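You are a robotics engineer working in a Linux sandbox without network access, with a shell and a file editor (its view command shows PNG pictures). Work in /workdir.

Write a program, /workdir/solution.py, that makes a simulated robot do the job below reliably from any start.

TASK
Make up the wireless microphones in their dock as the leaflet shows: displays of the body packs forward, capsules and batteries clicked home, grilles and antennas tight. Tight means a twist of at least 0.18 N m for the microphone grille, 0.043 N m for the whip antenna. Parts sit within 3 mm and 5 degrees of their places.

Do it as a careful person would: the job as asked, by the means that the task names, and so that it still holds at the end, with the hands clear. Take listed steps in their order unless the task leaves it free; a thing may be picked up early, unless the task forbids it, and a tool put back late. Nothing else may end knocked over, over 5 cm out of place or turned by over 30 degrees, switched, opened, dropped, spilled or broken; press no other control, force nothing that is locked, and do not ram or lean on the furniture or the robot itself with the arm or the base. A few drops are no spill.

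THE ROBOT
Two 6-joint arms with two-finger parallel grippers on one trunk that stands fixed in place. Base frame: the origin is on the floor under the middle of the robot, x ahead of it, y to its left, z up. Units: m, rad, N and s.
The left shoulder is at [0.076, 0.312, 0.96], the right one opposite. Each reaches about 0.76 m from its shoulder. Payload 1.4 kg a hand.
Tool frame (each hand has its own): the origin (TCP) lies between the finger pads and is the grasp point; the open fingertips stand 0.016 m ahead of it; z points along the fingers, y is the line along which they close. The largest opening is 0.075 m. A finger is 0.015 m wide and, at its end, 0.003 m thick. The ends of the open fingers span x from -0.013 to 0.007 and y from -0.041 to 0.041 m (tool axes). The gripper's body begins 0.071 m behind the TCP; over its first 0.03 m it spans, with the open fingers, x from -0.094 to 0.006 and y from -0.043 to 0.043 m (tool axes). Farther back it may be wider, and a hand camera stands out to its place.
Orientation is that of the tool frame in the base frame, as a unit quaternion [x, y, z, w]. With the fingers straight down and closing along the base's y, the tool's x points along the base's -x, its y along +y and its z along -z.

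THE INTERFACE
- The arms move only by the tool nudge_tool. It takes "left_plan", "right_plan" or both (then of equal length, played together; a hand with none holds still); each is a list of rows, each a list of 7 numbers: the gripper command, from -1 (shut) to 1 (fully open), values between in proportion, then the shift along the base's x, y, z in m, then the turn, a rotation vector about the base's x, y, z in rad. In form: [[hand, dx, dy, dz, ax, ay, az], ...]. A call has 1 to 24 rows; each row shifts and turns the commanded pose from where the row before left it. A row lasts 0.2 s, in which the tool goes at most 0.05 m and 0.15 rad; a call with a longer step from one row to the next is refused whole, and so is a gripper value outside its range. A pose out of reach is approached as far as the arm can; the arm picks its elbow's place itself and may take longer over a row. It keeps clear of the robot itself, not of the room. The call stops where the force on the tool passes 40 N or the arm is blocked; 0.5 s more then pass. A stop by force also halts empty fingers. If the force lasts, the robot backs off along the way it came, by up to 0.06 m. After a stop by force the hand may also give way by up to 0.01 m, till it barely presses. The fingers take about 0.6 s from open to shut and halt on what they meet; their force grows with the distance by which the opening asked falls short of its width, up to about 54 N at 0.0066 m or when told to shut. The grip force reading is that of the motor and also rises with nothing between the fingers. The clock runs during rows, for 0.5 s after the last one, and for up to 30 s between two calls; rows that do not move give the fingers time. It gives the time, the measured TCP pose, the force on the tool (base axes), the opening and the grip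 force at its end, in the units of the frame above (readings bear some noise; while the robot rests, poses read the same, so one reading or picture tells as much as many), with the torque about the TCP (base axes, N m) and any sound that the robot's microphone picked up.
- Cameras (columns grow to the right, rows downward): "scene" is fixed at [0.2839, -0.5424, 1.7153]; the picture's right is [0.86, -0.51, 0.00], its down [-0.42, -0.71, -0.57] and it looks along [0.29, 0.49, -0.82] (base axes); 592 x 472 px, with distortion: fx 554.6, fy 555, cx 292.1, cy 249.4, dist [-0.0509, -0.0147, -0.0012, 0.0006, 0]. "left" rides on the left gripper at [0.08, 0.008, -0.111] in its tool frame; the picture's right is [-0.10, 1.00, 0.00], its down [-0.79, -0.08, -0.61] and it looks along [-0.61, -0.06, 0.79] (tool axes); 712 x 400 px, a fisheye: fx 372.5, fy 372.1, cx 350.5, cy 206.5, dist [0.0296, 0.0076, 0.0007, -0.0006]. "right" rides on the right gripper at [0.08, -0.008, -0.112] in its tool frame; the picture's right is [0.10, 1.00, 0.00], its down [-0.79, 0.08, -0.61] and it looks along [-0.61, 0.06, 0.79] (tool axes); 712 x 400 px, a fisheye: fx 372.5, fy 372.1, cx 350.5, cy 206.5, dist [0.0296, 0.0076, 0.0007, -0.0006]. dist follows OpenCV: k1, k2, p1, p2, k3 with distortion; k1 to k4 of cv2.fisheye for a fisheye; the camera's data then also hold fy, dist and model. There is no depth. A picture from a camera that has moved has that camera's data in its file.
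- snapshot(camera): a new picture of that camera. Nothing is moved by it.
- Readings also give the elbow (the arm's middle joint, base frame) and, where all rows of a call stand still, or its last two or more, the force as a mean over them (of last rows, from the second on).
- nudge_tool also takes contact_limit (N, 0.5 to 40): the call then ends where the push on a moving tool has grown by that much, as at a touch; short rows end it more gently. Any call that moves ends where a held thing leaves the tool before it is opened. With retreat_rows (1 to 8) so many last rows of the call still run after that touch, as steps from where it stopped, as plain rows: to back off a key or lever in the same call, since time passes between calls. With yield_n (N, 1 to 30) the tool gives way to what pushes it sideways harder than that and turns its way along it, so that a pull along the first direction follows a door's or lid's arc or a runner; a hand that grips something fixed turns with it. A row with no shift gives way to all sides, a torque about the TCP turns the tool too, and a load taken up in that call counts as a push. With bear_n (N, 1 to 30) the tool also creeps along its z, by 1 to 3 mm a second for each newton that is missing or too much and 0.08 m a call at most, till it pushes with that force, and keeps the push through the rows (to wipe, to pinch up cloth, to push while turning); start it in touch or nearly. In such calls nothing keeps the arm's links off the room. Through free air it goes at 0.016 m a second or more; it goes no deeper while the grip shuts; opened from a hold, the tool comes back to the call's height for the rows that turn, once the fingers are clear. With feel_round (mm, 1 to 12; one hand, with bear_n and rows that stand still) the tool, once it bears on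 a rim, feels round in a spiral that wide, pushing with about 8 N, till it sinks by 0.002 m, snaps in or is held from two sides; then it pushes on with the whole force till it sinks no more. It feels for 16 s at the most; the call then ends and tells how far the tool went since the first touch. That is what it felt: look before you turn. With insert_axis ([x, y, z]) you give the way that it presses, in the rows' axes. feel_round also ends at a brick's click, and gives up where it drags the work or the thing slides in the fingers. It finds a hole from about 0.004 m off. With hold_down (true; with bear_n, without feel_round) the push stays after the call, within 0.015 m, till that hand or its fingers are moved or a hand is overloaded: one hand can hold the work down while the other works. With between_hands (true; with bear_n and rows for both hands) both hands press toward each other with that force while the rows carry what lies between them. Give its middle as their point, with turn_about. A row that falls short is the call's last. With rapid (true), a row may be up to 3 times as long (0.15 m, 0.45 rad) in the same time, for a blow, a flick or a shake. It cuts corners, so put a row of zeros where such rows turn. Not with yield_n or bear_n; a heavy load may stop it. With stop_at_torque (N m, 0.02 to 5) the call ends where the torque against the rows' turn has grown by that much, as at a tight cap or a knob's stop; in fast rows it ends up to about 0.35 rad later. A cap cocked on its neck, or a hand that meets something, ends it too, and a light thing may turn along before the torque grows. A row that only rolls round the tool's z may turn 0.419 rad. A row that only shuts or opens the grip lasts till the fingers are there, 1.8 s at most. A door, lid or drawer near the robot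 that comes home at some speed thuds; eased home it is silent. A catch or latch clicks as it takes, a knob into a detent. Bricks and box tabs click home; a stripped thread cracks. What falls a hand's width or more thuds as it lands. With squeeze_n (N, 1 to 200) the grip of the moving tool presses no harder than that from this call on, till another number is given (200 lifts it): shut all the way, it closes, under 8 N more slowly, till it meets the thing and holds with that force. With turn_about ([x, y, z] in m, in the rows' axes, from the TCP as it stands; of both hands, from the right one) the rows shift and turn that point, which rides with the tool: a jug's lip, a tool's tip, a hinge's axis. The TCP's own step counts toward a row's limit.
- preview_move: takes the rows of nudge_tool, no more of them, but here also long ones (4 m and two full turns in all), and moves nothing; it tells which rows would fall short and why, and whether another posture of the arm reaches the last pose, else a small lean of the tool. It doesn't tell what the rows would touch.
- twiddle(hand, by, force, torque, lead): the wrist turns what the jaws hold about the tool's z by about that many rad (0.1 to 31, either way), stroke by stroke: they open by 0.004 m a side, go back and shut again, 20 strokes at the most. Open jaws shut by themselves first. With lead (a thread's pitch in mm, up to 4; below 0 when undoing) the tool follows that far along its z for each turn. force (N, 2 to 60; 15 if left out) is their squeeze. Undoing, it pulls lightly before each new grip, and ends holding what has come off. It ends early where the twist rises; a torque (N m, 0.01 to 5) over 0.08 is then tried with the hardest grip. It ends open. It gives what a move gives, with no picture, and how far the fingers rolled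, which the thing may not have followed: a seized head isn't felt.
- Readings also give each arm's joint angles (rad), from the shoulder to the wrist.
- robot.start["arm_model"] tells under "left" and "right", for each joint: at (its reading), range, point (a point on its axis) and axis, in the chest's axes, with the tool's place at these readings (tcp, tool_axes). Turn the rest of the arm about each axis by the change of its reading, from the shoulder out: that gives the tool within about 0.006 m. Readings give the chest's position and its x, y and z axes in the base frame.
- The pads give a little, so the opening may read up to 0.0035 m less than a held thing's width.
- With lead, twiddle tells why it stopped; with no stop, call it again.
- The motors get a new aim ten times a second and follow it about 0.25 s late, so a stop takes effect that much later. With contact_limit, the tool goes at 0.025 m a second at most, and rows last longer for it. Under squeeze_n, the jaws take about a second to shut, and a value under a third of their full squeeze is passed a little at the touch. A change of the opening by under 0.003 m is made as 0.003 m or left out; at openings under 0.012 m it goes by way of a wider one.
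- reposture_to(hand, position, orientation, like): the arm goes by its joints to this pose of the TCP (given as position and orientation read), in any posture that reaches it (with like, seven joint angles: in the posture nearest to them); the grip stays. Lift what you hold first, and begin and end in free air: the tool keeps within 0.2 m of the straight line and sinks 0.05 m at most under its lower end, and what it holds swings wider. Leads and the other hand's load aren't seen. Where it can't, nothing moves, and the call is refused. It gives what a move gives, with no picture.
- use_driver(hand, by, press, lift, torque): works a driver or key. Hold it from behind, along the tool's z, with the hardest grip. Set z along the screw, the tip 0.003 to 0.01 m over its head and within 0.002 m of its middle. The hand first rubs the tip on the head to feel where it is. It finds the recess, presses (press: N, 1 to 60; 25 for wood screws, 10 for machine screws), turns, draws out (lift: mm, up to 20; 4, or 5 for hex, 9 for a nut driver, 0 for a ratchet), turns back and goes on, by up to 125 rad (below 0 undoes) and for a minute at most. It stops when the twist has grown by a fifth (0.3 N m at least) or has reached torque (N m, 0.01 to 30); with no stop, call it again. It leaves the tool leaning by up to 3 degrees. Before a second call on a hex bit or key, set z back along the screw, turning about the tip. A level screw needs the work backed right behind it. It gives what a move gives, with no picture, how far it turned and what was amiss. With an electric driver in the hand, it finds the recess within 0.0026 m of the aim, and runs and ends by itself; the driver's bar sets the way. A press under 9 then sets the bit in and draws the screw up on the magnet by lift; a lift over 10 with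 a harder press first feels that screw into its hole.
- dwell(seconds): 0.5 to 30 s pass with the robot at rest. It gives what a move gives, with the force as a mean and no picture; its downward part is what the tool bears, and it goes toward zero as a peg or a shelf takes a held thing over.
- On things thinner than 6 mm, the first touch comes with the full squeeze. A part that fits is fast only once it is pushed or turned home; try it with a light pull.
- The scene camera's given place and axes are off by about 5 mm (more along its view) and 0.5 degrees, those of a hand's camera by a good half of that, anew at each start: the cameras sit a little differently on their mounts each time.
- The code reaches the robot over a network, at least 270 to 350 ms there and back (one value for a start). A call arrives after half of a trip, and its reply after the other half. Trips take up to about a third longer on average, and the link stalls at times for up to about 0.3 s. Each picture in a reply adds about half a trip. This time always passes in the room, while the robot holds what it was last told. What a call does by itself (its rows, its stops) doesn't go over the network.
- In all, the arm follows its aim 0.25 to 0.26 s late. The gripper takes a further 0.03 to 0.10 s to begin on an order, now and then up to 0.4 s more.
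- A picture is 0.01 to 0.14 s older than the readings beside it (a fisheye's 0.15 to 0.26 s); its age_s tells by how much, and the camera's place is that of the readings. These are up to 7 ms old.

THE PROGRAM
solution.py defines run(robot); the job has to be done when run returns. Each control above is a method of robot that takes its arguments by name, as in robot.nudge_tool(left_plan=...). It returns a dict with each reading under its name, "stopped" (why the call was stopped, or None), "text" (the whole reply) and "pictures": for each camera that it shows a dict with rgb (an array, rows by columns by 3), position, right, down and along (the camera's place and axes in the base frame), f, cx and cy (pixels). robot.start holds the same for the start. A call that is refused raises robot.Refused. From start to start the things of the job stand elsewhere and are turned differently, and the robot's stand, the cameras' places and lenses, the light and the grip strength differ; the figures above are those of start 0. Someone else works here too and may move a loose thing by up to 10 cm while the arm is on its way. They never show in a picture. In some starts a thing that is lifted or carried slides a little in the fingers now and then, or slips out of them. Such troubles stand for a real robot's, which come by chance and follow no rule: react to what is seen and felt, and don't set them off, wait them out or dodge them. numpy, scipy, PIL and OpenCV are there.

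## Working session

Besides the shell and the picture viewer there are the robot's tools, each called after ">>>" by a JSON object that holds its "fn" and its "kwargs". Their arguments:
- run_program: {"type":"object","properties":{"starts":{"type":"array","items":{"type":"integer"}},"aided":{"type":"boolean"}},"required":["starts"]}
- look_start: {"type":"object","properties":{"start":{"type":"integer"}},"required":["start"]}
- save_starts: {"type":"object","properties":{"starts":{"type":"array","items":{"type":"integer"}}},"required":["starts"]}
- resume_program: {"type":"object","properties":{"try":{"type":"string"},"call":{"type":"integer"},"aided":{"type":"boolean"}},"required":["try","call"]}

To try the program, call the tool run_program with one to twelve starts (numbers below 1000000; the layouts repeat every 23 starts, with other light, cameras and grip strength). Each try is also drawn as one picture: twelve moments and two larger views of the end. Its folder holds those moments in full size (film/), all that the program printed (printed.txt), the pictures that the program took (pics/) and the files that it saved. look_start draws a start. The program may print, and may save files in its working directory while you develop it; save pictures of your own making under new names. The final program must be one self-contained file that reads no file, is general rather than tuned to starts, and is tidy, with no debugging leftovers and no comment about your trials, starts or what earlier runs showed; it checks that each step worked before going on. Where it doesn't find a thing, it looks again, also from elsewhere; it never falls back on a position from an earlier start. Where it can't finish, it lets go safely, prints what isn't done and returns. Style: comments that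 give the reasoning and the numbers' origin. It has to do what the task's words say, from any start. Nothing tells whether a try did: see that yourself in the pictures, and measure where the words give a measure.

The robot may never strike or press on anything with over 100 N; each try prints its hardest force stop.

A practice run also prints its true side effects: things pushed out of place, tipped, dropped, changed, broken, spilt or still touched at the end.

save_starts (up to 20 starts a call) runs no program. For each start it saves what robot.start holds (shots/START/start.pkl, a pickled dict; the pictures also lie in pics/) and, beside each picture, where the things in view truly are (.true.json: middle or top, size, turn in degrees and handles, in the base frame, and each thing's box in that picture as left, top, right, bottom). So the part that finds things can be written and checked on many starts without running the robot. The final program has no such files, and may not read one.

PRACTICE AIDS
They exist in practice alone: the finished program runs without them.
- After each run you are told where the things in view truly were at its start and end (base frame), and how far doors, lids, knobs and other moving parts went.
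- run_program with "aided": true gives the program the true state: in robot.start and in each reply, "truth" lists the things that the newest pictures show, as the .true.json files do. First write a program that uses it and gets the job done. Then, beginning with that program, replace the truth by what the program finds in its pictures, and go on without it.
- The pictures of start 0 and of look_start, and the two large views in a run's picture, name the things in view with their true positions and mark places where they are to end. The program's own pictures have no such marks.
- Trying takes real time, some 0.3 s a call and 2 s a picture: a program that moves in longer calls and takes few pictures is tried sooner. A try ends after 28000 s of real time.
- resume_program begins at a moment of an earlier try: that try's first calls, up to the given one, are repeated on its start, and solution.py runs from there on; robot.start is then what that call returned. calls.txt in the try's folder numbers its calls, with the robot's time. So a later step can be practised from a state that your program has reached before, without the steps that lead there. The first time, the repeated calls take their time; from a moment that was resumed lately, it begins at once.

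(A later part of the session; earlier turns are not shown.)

```bash
cd /workdir && cat src/g_skills.py
```

```text
# ----------------------------------------------------------------------------
# Seats: where each part belongs, and how it goes in
# ----------------------------------------------------------------------------
class Fit:
    """Heights are in mm above a part's final place: it first meets its seat at `entry`, is safe to let go
    below `release`, and is lowered to `landing` if it can be. `aim` is how exactly it has to be lined up,
    and `play` how far it can shift (mm) and lean (degrees) once it sits."""

    def __init__(self, entry, release, landing, squeeze, aim, play, **station):
        self.entry, self.release, self.landing, self.aim = entry * MM, release * MM, landing * MM, aim * MM
        self.squeeze, self.play, self.station = squeeze, spread_of(*play), {'gap': RELEASE_GAP, **station}
        self.stops = np.linspace(self.landing, max(self.release - 3 * MM, self.landing), 4)
        self.deep = entry - landing > 10


RING_FIT, PACK_FIT = Fit(20, 11, 0, 15, 0.5, (0.3, 0.3)), Fit(36, 24, 0, 50, 0.5, (0.6, 0.7))
FITS = {
    HANDLE: Fit(36, 20, 0, 40, 0.8, (0.4, 0.4)), RED_RING: RING_FIT, BLUE_RING: RING_FIT,
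    CAPSULE: Fit(8, 4.5, 1.5, 35, 0.5, (0.3, 0.3), pushing=True),
    GRILLE: Fit(36, 6, 3, 30, 0.5, (0.3, 0.3)),
    BLACK_PACK: PACK_FIT, BEIGE_PACK: PACK_FIT,
    # On its short stud the antenna stands safely only once its thread has caught, so it is turned at once.
    ANTENNA: Fit(6, 3.9, 1.8, 15, 0.4, (0.15, 0.3), swing=3),
    # The antenna stands 6 mm from the battery's side, so the fingers can only start the battery in its slot.
    BATTERY: Fit(47.5, 38.5, 35.5, 30, 0.5, (0.3, 0.4), gap=5 * MM),
}


class Seat:
    def __init__(self, world, place_name, shape, below, at=(0, 0, 0)):
        self.world, self.shape, self.below, self.home = world, shape, below, shift(np.multiply(at, MM))
        self.name, self.fit, self.done = '%s %s' % (place_name, shape.name), FITS.get(shape), False
        self.clicked, self.turned = False, 0.0

    @property
    def part(self):
        return next((thing for thing in self.world.things if thing.seat is self), None)

    @property
    def base(self):
        if self.below.part is None:
            raise Trouble('the %s is not there' % self.below.shape.name)
        return self.below.part

    def at(self, height):
        """The pose of a part so high above its place."""
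        return self.base.T @ self.home @ shift(0, 0, height)

    def miss(self, thing):
        """How far a part's foot is off the seat's axis, how high it is above its place, and how much it leans."""
        local = inverse(self.at(0)) @ thing.T
        return np.hypot(*local[:2, 3]), local[2, 3], angle_between(local[:3, 2], UP)

    def holds(self, thing):
        """Whether a part is in far enough to be let go. That it has gone down a deep seat says more than pictures of a strained hand do."""
        aside, height, _ = self.miss(thing)
        return aside < (7 if self.fit.deep else 2.5) * MM and height < self.fit.release

    def take_to_be(self, height, doubt):
        """The part has been moved to about this height above its place; pictures will tell the last `doubt` millimetres."""
        self.part.origin = shift(0, 0, height - self.miss(self.part)[1]) @ self.part.origin
        self.part.loosen(spread_of((0, 0, doubt), 0))

    def sits(self):
        aside, height, lean = self.miss(self.part)
        return np.hypot(aside, max(height, 0)) < 3 * MM and lean < 5 * DEG

    def stations(self, thing, grasps=None):
        """Where the part is best let go, and else the highest place from which it slides home by itself."""
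        fit = self.fit
        for height in np.unique(fit.stops[[0, -1]]):
            yield Station(self.world, thing, self.at(height), fit.entry - height + 0.02, grasps=grasps, **fit.station)


# ----------------------------------------------------------------------------
# Carrying things
# ----------------------------------------------------------------------------
IN_HAND = spread_of((1.2, 0.4, 1.2), (0.6, 1.5, 0.6))  # the jaws fix y; a part can slide and rock between them
SLIDE_IN_HAND = spread_of((7, 0, 7), (0, 12, 0))
WIGGLES = np.array([(0, 0), (0, -2), (0, 2), (2, 0), (-2, 0)]) * MM
FULL_SQUEEZE = 200
WEIGHTS = {HANDLE: 1.8, BLACK_PACK: 0.8, BEIGE_PACK: 0.8}  # newtons, from the arm's sag; the rest weigh about 0.3
CLEAR_GRAIN = 1.4 * MM  # with larger pixels, a small part's pose is too unsure to plan on


class Hands:
    def __init__(self, world):
        self.world, self.seen = world, {}

    def travel(self, arm, q):
        """Go to a posture by a clear way."""
        route = self.world.route(arm, q)
        if route is None:
            raise Trouble('no clear way for the %s arm' % arm.side)
        arm.follow(route)

    def park(self, arm):
        if not arm.parked:
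            self.travel(arm, arm.home)

    def go_and_view(self, arm, points, cost, busy=()):
        """Bring an arm's camera to where it sees the points. Gives whether it got there."""
        for q in islice(self.world.viewpoints(arm, np.array(points), cost, busy), 3):
            route = self.world.route(arm, q)
            if route:
                try:
                    arm.follow(route)
                    return True
                except Trouble as trouble:
                    print(trouble)
        return False

    def look_down_at(self, point, turn=0, away=0.22):
        """Bring a free hand's camera over a point, from a side chosen by chance. Gives that arm, or None."""
        arms = sorted(self.world.arms, key=lambda arm: np.linalg.norm(BASE[arm.side] - point))
        side = self.world.rng.uniform(0, 2 * np.pi)
        for arm in (arm for arm in arms[::(-1) ** turn] if not arm.load):
            self.park(arm.partner)
            if self.go_and_view(arm, [point], lambda azimuth, elevation, distance: (
                    10 * np.abs(distance - away) + 2 * np.abs(elevation - 55 * DEG) - 0.5 * np.cos(azimuth - side))):
                return arm
        return None

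    def tour(self, till_found, scatter=0.0):
        """Look over the table from each arm's overviews, or from postures scattered round them."""
        world = self.world
        side = np.mean([thing.middle[1] for thing in world.lost] or [0])
        for arm in world.arms[::1 if side >= 0 else -1]:
            self.park(arm.partner)
            for q in OVERVIEWS * MIRROR[arm.side] + scatter * world.rng.uniform(-1, 1, OVERVIEWS.shape):
                if till_found and not world.lost:
                    return
                clear = joint_room(q) > 0.05 and world.room(arm, q[None], arm.width, loaded=True)[0] > 0.025
                if route := clear and world.route(arm, q):
                    arm.follow(route)
                    world.look(arm)

    def look_from_afar(self):
        for arm in self.world.arms:
            self.park(arm)
        self.world.look()

    def take_stock(self):
        """Look with the scene camera, then with the hands' from ever other places, till nothing is missing."""
        world, first = self.world, not self.world.things
        if first:
            world.look()  # the leaflet stands higher than the hands do at first
        self.look_from_afar()
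        self.tour(till_found=not first)
        for thing in world.lost:
            thing.fell = True
        for _ in range(8):
            spot = world.blind_spot() if world.lost and world.things else None
            if spot is not None and (arm := self.look_down_at(spot + 0.01 * UP)):
                world.look(arm)
        self.tour(till_found=True, scatter=0.3)

    def call_witness(self, arm, points, top, bottom):
        """A camera judges distance poorly, so the free hand's looks on from the side while the tool works between
        the poses `top` and `bottom` and backs off. Gives the arms that look."""
        busy = arm.joints(np.array([T @ shift(0, 0, -back) for T in (top, bottom) for back in (0, BACK_OFF)]))
        sight = points[0] - arm.camera.T[:3, 3]
        heading = np.arctan2(sight[1], sight[0])
        came = self.go_and_view(arm.partner, points, lambda azimuth, elevation, distance: (
            10 * distance + 3 * np.cos(azimuth - heading) ** 2 + 2 * np.abs(elevation - 20 * DEG)), busy)
        return [arm.partner, arm] if came else [arm]

    def sees(self, arm, thing):
        """Whether a new picture shows a thing. One in a hand or a seat is followed if it has slid there."""
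        self.seen = self.world.look(arm)
        length, share = self.seen.get(thing, (0, 0))
        # What the other hand holds shows smaller, so it takes more to doubt its place.
        for scale, least, enough in ((1, 40, 0.5),) if thing.parent is arm.partner else ((1, 8, 0.65), (2.3, 8, 0.45)):
            if not thing.loose and length > least and share < enough:
                share = self.world.retrace(arm, thing, scale * thing.slide, share)
        return length > 8 and share > 0.45

    def inspect(self, thing):
        """Look at a thing from close by, from up to three sides. One that none of them shows counts as lost."""
        for turn in range(3):
            arm = thing in self.world.things and self.look_down_at(thing.middle, turn, 0.19 + thing.shape.radius)
            if arm and self.sees(arm, thing):
                return
        self.lose(thing)
        raise Trouble('the %s is gone from its place' % thing.name)

    def clear_up(self, thing, grain=CLEAR_GRAIN):
        """Inspect a thing whose pose is in doubt, or a loose one known only from coarser pictures. Gives whether it was."""
        if not (thing.grain > grain if thing.loose else thing.grain == np.inf):
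            return False
        if thing.shape is DOCK and thing.grain == np.inf:
            self.look_from_afar()  # the fingers mostly hide some of it, and a part would fit as well farther along
        for _ in range(3):
            self.inspect(thing)
            if thing.grain < np.inf or not thing.loose:
                break
        else:
            if any(seen.root is thing and length > 30 and share < 0.5 for seen, (length, share) in self.seen.items()):
                self.lose(thing)
                raise Trouble('the %s is gone from its place' % thing.name)
        thing.grain = min(thing.grain, grain)
        return True

    def expect(self, arm, thing):
        """Look at a thing that the hand is making for; someone may have moved it, or what it sits on."""
        was = thing.T
        missed = not self.sees(arm, thing) and (thing.loose or thing.root.grain == np.inf)
        if missed or np.linalg.norm(gap(thing.T, was) / spread_of(25, 25)) > 1:
            thing.root.grain = np.inf
            raise Trouble('the %s is not where it was thought to be' % thing.name)

    def lose(self, thing):
        """A part has fallen, with all that is on it. The dock can only have been moved, and keeps its parts."""
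        if thing.shape is DOCK:
            return self.world.forget(thing)
        for rider in [t for t in self.world.things if t is thing or t.rides_on(thing)]:
            rider.hang_on(None, RESTING)
            rider.seat, rider.fell = None, True
            self.world.forget(rider)

    def confirm(self, arm, thing):
        if not self.sees(arm, thing):
            self.inspect(thing)

    def slipped(self, arm):
        return arm.width < arm.load_width - 5 * MM

    def check_load(self, arm):
        """Make sure that the thing is still in the hand, and see how it lies there now."""
        thing = arm.load
        if self.slipped(arm):
            self.unload(arm)
            self.lose(thing)
            raise Trouble('the %s slipped out of the %s hand' % (thing.name, arm.side))
        thing.shake(1.5)
        self.sees(arm, thing)

    def approach(self, arm, thing, grasp, width, spare):
        """Bring the open jaws round a thing, looking again on the way in."""
        world, opening = self.world, min(width + spare, WIDEST)
        if abs(arm.width - opening) > 2 * MM:
            arm.open_to(opening)
        self.travel(arm, arm.joints(thing.T @ grasp @ shift(0, 0, -BACK_OFF)))
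        for back, within in ((0.022, 2 * MM), (0, 1 * MM)):
            self.expect(arm, thing)
            T = thing.T @ grasp @ shift(0, 0, -back)
            path = arm.line(T)
            if joint_room(path).min() < 0.02 or world.room(arm, path, opening, low=True).min() < -1.5 * MM:
                raise Trouble('the %s lies otherwise than planned for' % thing.name)
            arm.go(T, 0.5, within)
        if np.linalg.norm((arm.T - T)[:3, 3]) > 4 * MM:
            print('   miss', gap(arm.T, T) * 1e3, arm.force, tr(world, thing))  # DEV
            raise Trouble('the fingers did not get round the %s' % thing.name)

    def grip(self, arm, thing, width, squeeze, excess=3 * MM):
        arm.shut(squeeze)
        if not -5 * MM < arm.width - width < excess:
            arm.open_to(max(width, arm.width) + RELEASE_GAP)
            raise Trouble('the jaws did not close on the %s' % thing.name)

    def pick(self, arm, thing, start, g):
        """Take a thing from its station in grasp number g, and lift it."""
        grasp, width = start.grasps.T[g], start.grasps.width[g]
        as_it_lies = inverse(start.T) @ start.pose_for(self.world.arms.index(arm), g) @ grasp
        self.park(arm.partner)
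        self.approach(arm, thing, as_it_lies, width, start.gap)
        self.grip(arm, thing, width, FITS[thing.shape].squeeze, start.gap if start.skewed else 3 * MM)
        # Closing centres the part and, unless it jams by its corners, turns it square to the pads; the rest stays as it lay.
        miss = gap(inverse(arm.T) @ thing.T @ as_it_lies, np.eye(4)) * [1, 0, 1, 0, 1, 0]
        grasp = as_it_lies if arm.width > width + 3 * MM else grasp
        below, T = None if thing.loose else thing.parent, arm.T
        thing.rest_on(arm, small_move(miss) @ inverse(grasp), IN_HAND, np.zeros(3))
        thing.seat, thing.slide, arm.load, arm.load_width = None, SLIDE_IN_HAND, thing, arm.width
        arm.lag.carry(WEIGHTS.get(thing.shape, 0.3))
        if below and not self.creep(arm, lambda height: shift(0, 0, height) @ T, start.lift, 4):
            arm.follow([arm.joints(T)], free=False)
            thing.hang_on(below, IN_HAND)
            self.let_go(arm, start.gap)
            raise Trouble('the %s is stuck' % thing.name)
        arm.go(shift(0, 0, start.lift) @ T)
        self.check_load(arm)

    def creep(self, arm, tool, goal, most):
        """Slide the held thing up or down its seat to a height; `tool` gives the tool's pose for each height.

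        At full reach one newton bends the arm by a centimetre and tilts the hand, which would jam the part. So the
        steps are short, and what they fall short by is made up for by a straight push, of `most` newtons at most.
        A part that sticks is eased to each side in turn. Gives whether it got there.
        """
        def height():
            return place(arm.T, foot)[2] - place(tool(0), foot)[2]

        foot = arm.load.local[:3, 3]
        way, force, stalls = np.sign(goal - height()), 0.0, 0
        for _ in range(25):
            was, wiggle = height(), shift(arm.load.T[:3, :2] @ WIGGLES[stalls])
            step = way * min(8 * MM, abs(goal - was) + 1.5 * MM)
            T = wiggle @ tool(was + step)
            arm.follow([arm.joints(T)], speed=0.25, free=False, push=(force * UP, place(T, foot)))
            left, stalled = way * (goal - height()), way * (height() - was) < 1.5 * MM
            print('   creep %.1f' % force, 'to go %.1f' % (left * 1e3), gap(arm.T, tool(height())) * 1e3, tr(self.world, arm.load))  # DEV
            stalls += stalled and way * force > most / 2
            if left < 1.5 * MM or stalls == len(WIGGLES) or (stalled and (left < 4 * MM or not most)):
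                break
            force = np.clip(force + 0.7 * (was + step - height()) / arm.give_at(place(T, foot))[2, 2], -most, most)
        return left < 4 * MM

    def tool_for(self, arm, T):
        """The tool pose that gives the held thing the pose T."""
        return T @ inverse(arm.load.local)

    def held_grasp(self, arm):
        return Grasps([(inverse(arm.load.local), arm.load_width + MM, 0.0)])

    def carry_to(self, arm, T):
        """Bring the held thing to a pose in the air; if it has slid on the way, allow for that."""
        self.travel(arm, arm.joints(self.tool_for(arm, T)))
        self.check_load(arm)

    def unload(self, arm):
        print('   weight', arm.load and arm.load.name, arm.lag.estimate.x[arm.lag.weight])  # DEV
        arm.load = None
        arm.lag.carry(0)

    def back_off(self, arm):
        self.withdraw(arm, arm.T @ shift(0, 0, -BACK_OFF))

    def withdraw(self, arm, T):
        """Go straight toward a pose, as far as the arm reaches."""
        path = arm.line(T, arm.T)
        reachable = np.cumprod(joint_room(path) > 0).sum()
        arm.follow(path[:max(reachable, 1)], speed=0.5)

    def let_go(self, arm, spare):
        self.unload(arm)
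        arm.open_to(arm.load_width + spare + 1.5 * MM)
        self.back_off(arm)
        arm.allow_for_strain()

    def put_down(self, arm, T, drop):
        """Set the held thing on the table; where the fingers would touch first, let it go `drop` above."""
        thing = arm.load
        self.carry_to(arm, shift(0, 0, 0.03) @ T)
        arm.go(self.tool_for(arm, shift(0, 0, drop + 0.006) @ T), within=2 * MM)
        arm.follow(arm.line(self.tool_for(arm, shift(0, 0, drop - 0.002) @ T)), speed=0.2, free=False)
        thing.rest_on(None, shift(*(thing.T - T)[:2, 3], 0) @ T, RESTING)
        thing.shake(2)
        thing.fell = True
        self.let_go(arm, APPROACH_GAP / 2)
        self.confirm(arm, thing)

    def set_aside(self, arm, wanted=()):
        """Put the held thing down in one of the wanted poses or, if it lies in the hand unfit for that, wherever it can go."""
        world, thing = self.world, arm.load
        a, grasp = world.arms.index(arm), self.held_grasp(arm)
        tries = [(wanted, drop) for drop in (0, 2, 5)]
        for poses, drop in tries + [(world.places(thing), drop) for drop in (0, 3, 8)]:
            stops = [Station(world, thing, shift(0, 0, drop * MM) @ T, grasps=grasp, toll=toll_for(thing, T)) for T in poses]
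            for stop in sorted(stops, key=lambda stop: stop.best()[a, 0]):
                if stop.best()[a, 0] < NO and stop.check().best()[a, 0] < NO:
                    return self.put_down(arm, shift(0, 0, -drop * MM) @ stop.pose_for(a, 0), drop * MM)
        self.lay_down(arm)
        raise Trouble('the %s lay askew in the hand' % thing.name)

    def lay_down(self, arm):
        """Bring the held thing as low over the table as it goes, let it settle as it likes, and count it as lost."""
        world, thing = self.world, arm.load
        spots = np.unique(place(np.array(world.places(thing) or [thing.T]), [thing.shape.centre])[:, 0, :2].round(2), axis=0)
        outward = np.arctan2(*(spots - BASE[arm.side][:2]).T[::-1])
        tools = (shift(*spots.T, TABLE_Z) @ leaning(outward, np.arange(-20, 61, 10)[:, None] * DEG)).reshape(-1, 4, 4)
        lowest = place(tools, np.vstack([place(thing.local, thing.shape.skin), *FINGER_SKINS]))[..., 2].min(1)
        tools = shift(0, 0, TABLE_Z + 3 * MM - lowest) @ tools
        q = arm.joints(tools)
        cost = strain(q) + 200 * place(tools @ thing.local, [thing.shape.centre])[:, 0, 2]
        cost[world.room(arm, q, arm.width + APPROACH_GAP, low=True) < MM] = NO
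        if cost.min() < NO:
            self.travel(arm, arm.joints(shift(0, 0, 0.03) @ tools[cost.argmin()]))
            arm.go(tools[cost.argmin()])
            self.lose(thing)
            self.let_go(arm, APPROACH_GAP)

    def plan(self, thing, seat):
        """Legs that bring a thing to its seat. Between close neighbours the jaws open less."""
        stops = [Station(self.world, thing, T, toll=toll_for(thing, T)) for T in self.world.places(thing)]
        lift = 0.03 if thing.loose else FITS[thing.shape].entry + 0.01
        starts = [Station(self.world, thing, thing.T, lift, opening) for opening in (APPROACH_GAP, RELEASE_GAP)]
        return next((legs for goal in seat.stations(thing) for start in starts if (legs := plan_legs(start, goal, stops))), None)

    def spin_for(self, arm, seat):
        """The best turn about the seat's axis with which the held thing can go in, or None."""
        a = self.world.arms.index(arm)
        return next((inverse(goal.T) @ goal.pose_for(a, 0) for goal in seat.stations(arm.load, self.held_grasp(arm))
                     if goal.check().best()[a, 0] < NO), None)

    def fetch(self, things, seat):
        """Get one of the things into a hand that can seat it. Gives that arm and the part's spin on the seat, or None."""
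        arms, stop = self.world.arms, []
        for _ in range(12):
            self.clear_up(seat.base.root)
            arm = next((arm for arm in arms if arm.load), None)
            if arm:
                if arm.load in things and not stop and (spin := self.spin_for(arm, seat)) is not None:
                    return arm, spin
                self.set_aside(arm, stop)
                continue
            thing, legs = next(((t, legs) for t in things for legs in [self.plan(t, seat)] if legs), (things[0], None))
            if self.clear_up(thing, CLEAR_GRAIN if legs else CLEAR_GRAIN / 2):
                continue
            if not legs:
                return None
            a, g, start, end = legs[0]
            print('  legs', [(arms[l[0]].side, int(np.rint(TILTS[l[1] % len(TILTS)] / DEG)), int(l[1] // len(TILTS)), round(float(l[2].best()[l[0], l[1]]), 1), round(float(l[3].best()[l[0], l[1]]), 1)) for l in legs])  # DEV
            self.pick(arms[a], thing, start, g)
            things, stop = [thing], [end.T] * (len(legs) > 1)
        raise Trouble('the %s took too many grasps' % seat.shape.name)
```

```bash
cd /workdir && cat src/c_vision.py
```

```text
# ----------------------------------------------------------------------------
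# Cameras
# ----------------------------------------------------------------------------
def camera_pose(picture):
    u, _, vt = np.linalg.svd(np.column_stack([picture['right'], picture['down'], picture['along']]))
    return pose(u @ vt, picture['position'])


class View:
    """A picture with its lens and the pose from which it was taken."""

    def __init__(self, picture, T):
        self.T, self.rgb = T, picture['rgb']
        self.focal = np.array([picture['f'], picture['fy']])
        self.middle = np.array([picture['cx'], picture['cy']])
        self.dist, self.fisheye = np.asarray(picture['dist'], float), picture['model'] == 'fisheye'
        self.size = np.array(self.rgb.shape[1::-1])

    @cached_property
    def smooth(self):
        return cv2.GaussianBlur(self.rgb.astype(np.float32), (0, 0), 0.7)

    @property
    def eye(self):
        return self.T[:3, 3]

    def stretch(self, angle):
        k, a2 = self.dist, np.minimum(angle ** 2, 2.5)
        return 1 + a2 * (k[0] + a2 * (k[1] + a2 * (k[2] + a2 * k[3])))

    def project(self, points):
        c = (np.asarray(points, float) - self.eye) @ self.T[:3, :3]
        if self.fisheye:
            r = np.hypot(c[..., 0], c[..., 1]) + 1e-12
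            angle = np.arctan2(r, c[..., 2])
            return c[..., :2] * (angle * self.stretch(angle) / r)[..., None] * self.focal + self.middle
        k1, k2, p1, p2, k3 = self.dist
        a, b = np.moveaxis(c[..., :2] / np.maximum(c[..., 2:], 1e-3), -1, 0)
        r2 = np.minimum(a * a + b * b, 1.0)
        k = 1 + r2 * (k1 + r2 * (k2 + r2 * k3))
        return np.stack([a * k + 2 * p1 * a * b + p2 * (r2 + 2 * a * a),
                         b * k + p1 * (r2 + 2 * b * b) + 2 * p2 * a * b], -1) * self.focal + self.middle

    def rates(self, points):
        """How each point's pixel moves for a twist (shift at the base's origin, turn) of what it lies on."""
        step = self.project(points + 1e-5 * np.eye(3)[:, None]) - self.project(points)
        slope = step.transpose(1, 2, 0) / 1e-5
        return np.concatenate([slope, np.cross(points[:, None], slope)], -1)

    def grain(self, point):
        """The size of a pixel at that point."""
        return np.linalg.norm(point - self.eye, axis=-1) / self.focal[0]

    def rays(self, pixels):
        xy = (np.asarray(pixels, float).reshape(-1, 2) - self.middle) / self.focal
        if self.fisheye:
            bent = angle = np.linalg.norm(xy, axis=1) + 1e-12
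            for _ in range(5):
                angle = bent / self.stretch(angle)
            c = np.c_[xy * (np.sin(angle) / bent)[:, None], np.cos(angle)]
        else:
            xy = cv2.undistortPoints(xy[:, None], np.eye(3), self.dist)[:, 0] if len(xy) else xy
            c = unit(np.c_[xy, np.ones(len(xy))])
        return c @ self.T[:3, :3].T

    def on_level(self, rays, z):
        return self.eye + rays * ((z - self.eye[2]) / np.minimum(rays[:, 2], -1e-3))[:, None]

    def shows(self, pixels, border=4):
        within = (pixels > border) & (pixels < self.size - 1 - border)
        return within[..., 0] & within[..., 1]

    def colours(self, pixels):
        """Colours at a 2-d array of pixel positions."""
        return cv2.remap(self.smooth, pixels.astype(np.float32), None, cv2.INTER_LINEAR,
                         borderMode=cv2.BORDER_REPLICATE)


def render(eye, rays, bodies):
    """Depth, colour and owner along these rays for a list of (shape, pose). An unknown colour is nan."""
    depth, owner = np.full(len(rays), np.inf), np.full(len(rays), -1)
    on_table = rays[:, 2] * 1.0 < TABLE_Z - eye[2]
    colour = np.where(on_table[:, None], TABLE_COLOUR, np.nan)
    for index, (shape, T) in enumerate(bodies):
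        R = T[:3, :3]
        to_centre = R @ shape.centre + T[:3, 3] - eye
        along = rays @ to_centre
        near = np.nonzero((to_centre @ to_centre - along ** 2 < shape.radius ** 2) & (along > -shape.radius))[0]
        if not len(near):
            continue
        local_eye, local_rays = (eye - T[:3, 3]) @ R, rays[near] @ R
        for solid in shape.solids:
            met, reach, face = solid.hits(local_eye, local_rays)
            front = reach < depth[near[met]]
            met = near[met[front]]
            depth[met], owner[met] = reach[front], index
            # The light comes from above, so upright faces are darker than level ones.
            colour[met] = solid.colour * (0.66 + 0.34 * solid.normals[face[front]] @ R[2])[:, None]
    return depth, colour, owner


class Edges:
    """Points on the visible edges of some of the bodies, with the change of colour expected across each."""

    def __init__(self, view, bodies, wanted, spacing):
        ends, owner, trust = [np.zeros((0, 2, 3))], [], []
        for index in wanted:
            shape, T = bodies[index]
            eye = (view.eye - T[:3, 3]) @ T[:3, :3]
            for solid in shape.solids:
                if solid.trust:
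                    ends.append(place(T, solid.outline(eye)))
                    owner += [index] * len(ends[-1])
                    trust += [solid.trust] * len(ends[-1])
        ends, owner, trust = np.vstack(ends), np.array(owner, int), np.array(trust)
        length = np.linalg.norm(np.diff(view.project(ends), axis=1)[:, 0], axis=1) / spacing
        count = np.clip(np.floor(length + np.arange(len(length)) * 0.618 % 1), 0, 80).astype(int)
        edge = np.repeat(np.arange(len(count)), count)
        part = (np.arange(len(edge)) - np.repeat(np.cumsum(count) - count, count) + 0.5) / count[edge]
        points = ends[edge, 0] + (ends[edge, 1] - ends[edge, 0]) * part[:, None]
        inside = view.shows(view.project(points))
        points, edge = points[inside], edge[inside]
        pixels, owner = view.project(points), owner[edge]
        along = unit(view.project(points + 1e-4 * unit(ends[edge, 1] - ends[edge, 0])) - pixels)
        normals = np.c_[-along[:, 1], along[:, 0]]
        beside = pixels + np.array([1.2, -1.2, 3, -3])[:, None, None] * normals
        depth, colour, seen = (a.reshape(4, len(points), *a.shape[1:]) for a in render(view.eye, view.rays(beside), bodies))
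        own = np.linalg.norm(points - view.eye, axis=1)
        hidden = ((depth < own - 2 * MM) & (seen != owner)).any(0) | (depth[:2].max(0) < own - 3 * MM)
        change = colour[0] - colour[1]
        unknown = np.isnan(change[:, 0])
        change = np.nan_to_num(change)
        contrast = np.linalg.norm(change, axis=1)
        # An edge within a body that has another close by is easily mistaken for that one.
        crowded = (seen[:2] == owner).all(0) & ~(np.linalg.norm(colour[2:] - colour[:2], axis=2) < 20).all(0)
        keep = ~hidden & ~crowded & ((contrast > 22) | unknown) & (seen[:2] == owner).any(0)
        self.weight = (trust[edge] * np.where(unknown, 0.4, np.minimum(contrast / 70, 1)))[keep]
        self.owner, self.normals, self.change = owner[keep], normals[keep], unit(change)[keep]
        self.local = points[keep]
        for index in np.unique(self.owner):
            self.local[self.owner == index] = place(inverse(bodies[index][1]), self.local[self.owner == index])

    def points(self, bodies):
        T = np.array([T for _, T in bodies])[self.owner]
        return np.einsum('nij,nj->ni', T[:, :3, :3], self.local) + T[:, :3, 3]

    def search(self, view, pixels, reach):
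        """The three best steps of the expected colour across each edge: offsets in pixels, and strengths up to 1."""
        at = np.arange(-np.ceil(reach.max()) - 1.5, np.ceil(reach.max()) + 1.6, 0.5)
        profile = view.colours(pixels[:, None] + at[:, None] * self.normals[:, None])
        slope = profile[:, 2:] - profile[:, :-2]
        size = np.linalg.norm(slope, axis=2)
        agreeing = np.maximum(np.einsum('nsk,nk->ns', slope, self.change), 0) ** 2 / (size + 1e-6)
        score = np.where(self.change.any(1)[:, None], agreeing, size)
        a, b, c = score[:, :-2], score[:, 1:-1], score[:, 2:]
        peak = (b > a) & (b >= c) & (b > 4) & (np.abs(at[2:-2]) <= reach[:, None])
        offset = at[2:-2] + peak * 0.25 * (a - c) / np.minimum(a - 2 * b + c, -1e-6)
        best = np.argsort(-b * peak, axis=1)[:, :3]
        return np.take_along_axis(offset, best, 1), np.minimum(np.take_along_axis(b * peak, best, 1) / 25, 1)


# ----------------------------------------------------------------------------
# The estimate: one Kalman filter over a tree of frames. Its states are the
# errors of both arms and cameras and the pose of each thing in its parent, so
# a picture of a part in the hand and of its seat sharpens their difference.
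# ----------------------------------------------------------------------------
def adjoint(R, origin):
    """Twist (shift at the base's origin, turn) for a shift and turn in axes R about a point."""
    A = np.zeros((6, 6))
    A[:3, :3] = A[3:, 3:] = R
    A[:3, 3:] = np.cross(origin, R.T).T
    return A


class Estimate:
    def __init__(self):
        self.x, self.cov = np.zeros(0), np.zeros((0, 0))

    def add(self, spread, mean=0.0):
        slot = slice(len(self.x), len(self.x) + len(spread))
        self.x, self.cov = np.pad(self.x, (0, len(spread))), np.pad(self.cov, (0, len(spread)))
        self.reset(slot, spread, mean)
        return slot

    def reset(self, slot, spread, mean=0.0):
        self.cov[slot], self.cov[:, slot], self.x[slot] = 0, 0, mean
        self.loosen(slot, spread)

    def loosen(self, slot, spread):
        self.cov[slot, slot] += np.diag(np.square(spread)) if np.ndim(spread) == 1 else spread @ spread.T

    def fade(self, slot, keep, spread):
        """Let a passing error die away and a new one of that spread take its place."""
        self.x[slot] *= keep
        self.cov.T[:, slot] *= keep
        self.cov[:, slot] *= keep
        self.loosen(slot, np.asarray(spread) * np.sqrt(1 - keep ** 2))

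    def observe(self, H, value, noise, credible=np.inf):
        """Values that are off by more than `credible` spreads count the less, the farther off they are."""
        miss, doubt = value - H @ self.x, H @ self.cov @ H.T + np.diag(np.square(noise))
        gain = np.linalg.solve(doubt, H @ self.cov).T / max(miss @ np.linalg.solve(doubt, miss) / credible ** 2, 1)
        if credible < 99: CHI.append(miss @ np.linalg.solve(doubt, miss))  # DEV
        self.x = self.x + gain @ miss
        self.cov = self.cov - gain @ H @ self.cov


def spread_of(shift_mm, turn_deg):
    return np.r_[np.broadcast_to(shift_mm, 3) * MM, np.broadcast_to(turn_deg, 3) * DEG]


class Frame:
    """A pose in a parent frame (None: the room). Its error is counted in the parent's axes."""

    def __init__(self, estimate, parent, local, spread, shape=None):
        self.estimate, self.shape = estimate, shape
        self.slot = estimate.add(spread)
        self.put(parent, local, spread)

    def put(self, parent, local, spread, pivot=None):
        self.parent, self.origin = parent, local
        self.estimate.reset(self.slot, np.zeros(6))
        self.loosen(spread, pivot)

    def hang_on(self, parent, spread):
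        """Change the parent and stay in place."""
        self.put(parent, inverse(parent.T) @ self.T if parent else self.T, spread)

    def loosen(self, spread, pivot=None):
        """Add doubt. Its turns go about `pivot` (in the parent's frame), else about the shape's middle."""
        if pivot is None:
            pivot = place(self.local, self.shape.centre if self.shape else np.zeros(3))
        self.estimate.loosen(self.slot, adjoint(np.eye(3), pivot - self.local[:3, 3]) * spread)

    @property
    def local(self):
        return moved(self.origin, self.estimate.x[self.slot])

    @property
    def T(self):
        return self.parent.T @ self.local if self.parent else self.local

    def rates(self):
        """The frame's twist for each state of the estimate."""
        above = self.parent.T if self.parent else np.eye(4)
        A = self.parent.rates() if self.parent else np.zeros((6, len(self.estimate.x)))
        A[:, self.slot] = adjoint(above[:3, :3], (above @ self.local)[:3, 3])
        return A


def fit_edges(view, camera, frames, screens):
    """Move the estimate till the frames' edges lie on the picture's.

    `screens` are further (shape, pose) that only hide things. Gives the new covariance and, for each
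    frame, the length of edge in view and the share of it that was found.
    """
    estimate, count = camera.estimate, len(frames)
    start, cov, own = estimate.x.copy(), estimate.cov, np.zeros((count, 6))

    def posed():
        view.T = camera.T
        return [(f.shape, moved(f.T, own[i])) for i, f in enumerate(frames)] + screens

    bodies = posed()
    seeing = camera.rates()
    A = np.vstack([f.rates() - seeing for f in frames])
    about = np.array([adjoint(np.eye(3), T[:3, 3]) for _, T in bodies[:count]])
    prior = A @ cov @ A.T
    blocks = [slice(6 * i, 6 * i + 6) for i in range(count)]
    for i, b in enumerate(blocks):
        # Shading and shapes are never modelled exactly, so a picture may have a whole body some 0.4 pixels off.
        middle = place(bodies[i][1], frames[i].shape.centre)
        slack = adjoint(np.eye(3), middle) * spread_of(0.15, 0.25) * max(view.grain(middle) / (0.4 * MM), 1)
        prior[b, b] += slack @ slack.T
    twist, reach, edges, travel = np.zeros(6 * count), None, None, np.inf
    for final in (False,) * 6 + (True,):
        if travel > 1.5:
            edges, travel = Edges(view, bodies, range(count), 3.0), 0.0
        if not len(edges.owner):
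            estimate.x = start
            return cov, np.zeros(count), np.zeros(count)
        points = edges.points(bodies)
        J, pixels = np.einsum('nd,ndk->nk', edges.normals, view.rates(points)), view.project(points)
        mine = [edges.owner == i for i in range(count)]
        if reach is None:
            doubt = [np.sqrt(np.max(np.sum(J[m] @ prior[b, b] * J[m], 1), initial=0)) for m, b in zip(mine, blocks)]
            reach = np.clip(3 * np.array(doubt), 3.0, 36.0)
        offset, strength = edges.search(view, pixels, reach[edges.owner])
        offset += np.sum(J * twist.reshape(-1, 6)[edges.owner], 1)[:, None]
        before = twist
        # Each edge is drawn softly to its candidates; the softness shrinks as the pose settles.
        for softness in np.geomspace(0.6, 0.2, 6):
            scale = np.maximum(softness * reach, 0.6)[edges.owner, None]
            miss = offset - np.sum(J * twist.reshape(-1, 6)[edges.owner], 1)[:, None]
            share = strength * np.exp(-0.5 * (miss / scale) ** 2)
            share *= edges.weight[:, None] / (share.sum(1, keepdims=True) + 0.1) / (2 * scale) ** 2
            H, pull = np.zeros_like(prior), np.zeros(len(twist))
            for m, b in zip(mine, blocks):
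                H[b, b], pull[b] = J[m].T @ (J[m] * share[m].sum(1)[:, None]), J[m].T @ (share * offset)[m].sum(1)
            gain = np.linalg.inv(np.eye(len(twist)) + H @ prior)
            twist = prior @ gain @ pull
        estimate.x = start + cov @ A.T @ gain @ pull
        own = np.linalg.solve(about, (twist - A @ (estimate.x - start)).reshape(-1, 6, 1))[..., 0]
        bodies = posed()
        step = np.abs(np.sum(J * (twist - before).reshape(-1, 6)[edges.owner], 1)).max()
        travel += step
        if final or (reach.max() <= 3.0 and step < 0.5):
            break
        reach = np.maximum(reach * 0.55, 3.0)
    # From close by it shows that the large things' edges are rounded off by a millimetre.
    rounding = np.array([f.shape.solids[0].creases * MM for f in frames])[edges.owner] / view.grain(points)
    found = ((np.abs(miss) < np.maximum(rounding, 1.2)[:, None]) & (strength > 0.2)).any(1)
    length = np.array([edges.weight[m].sum() for m in mine])
    agreed = np.array([edges.weight[m & found].sum() for m in mine]) / np.maximum(length, 1e-9)
    lever = A @ cov
    cov = cov - lever.T @ gain @ H @ lever
    return (cov + cov.T) / 2, length, agreed


def fit_alone(view, shape, T, play, screens):
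    """Fit one shape's edges from a pose on, changing nothing else. Gives its pose, edge length and share found."""
    estimate = Estimate()
    frame = Frame(estimate, None, T, play, shape)
    _, length, agreed = fit_edges(view, Frame(estimate, None, view.T, np.zeros(6)), [frame], screens)
    return frame.T, length[0], agreed[0]
```

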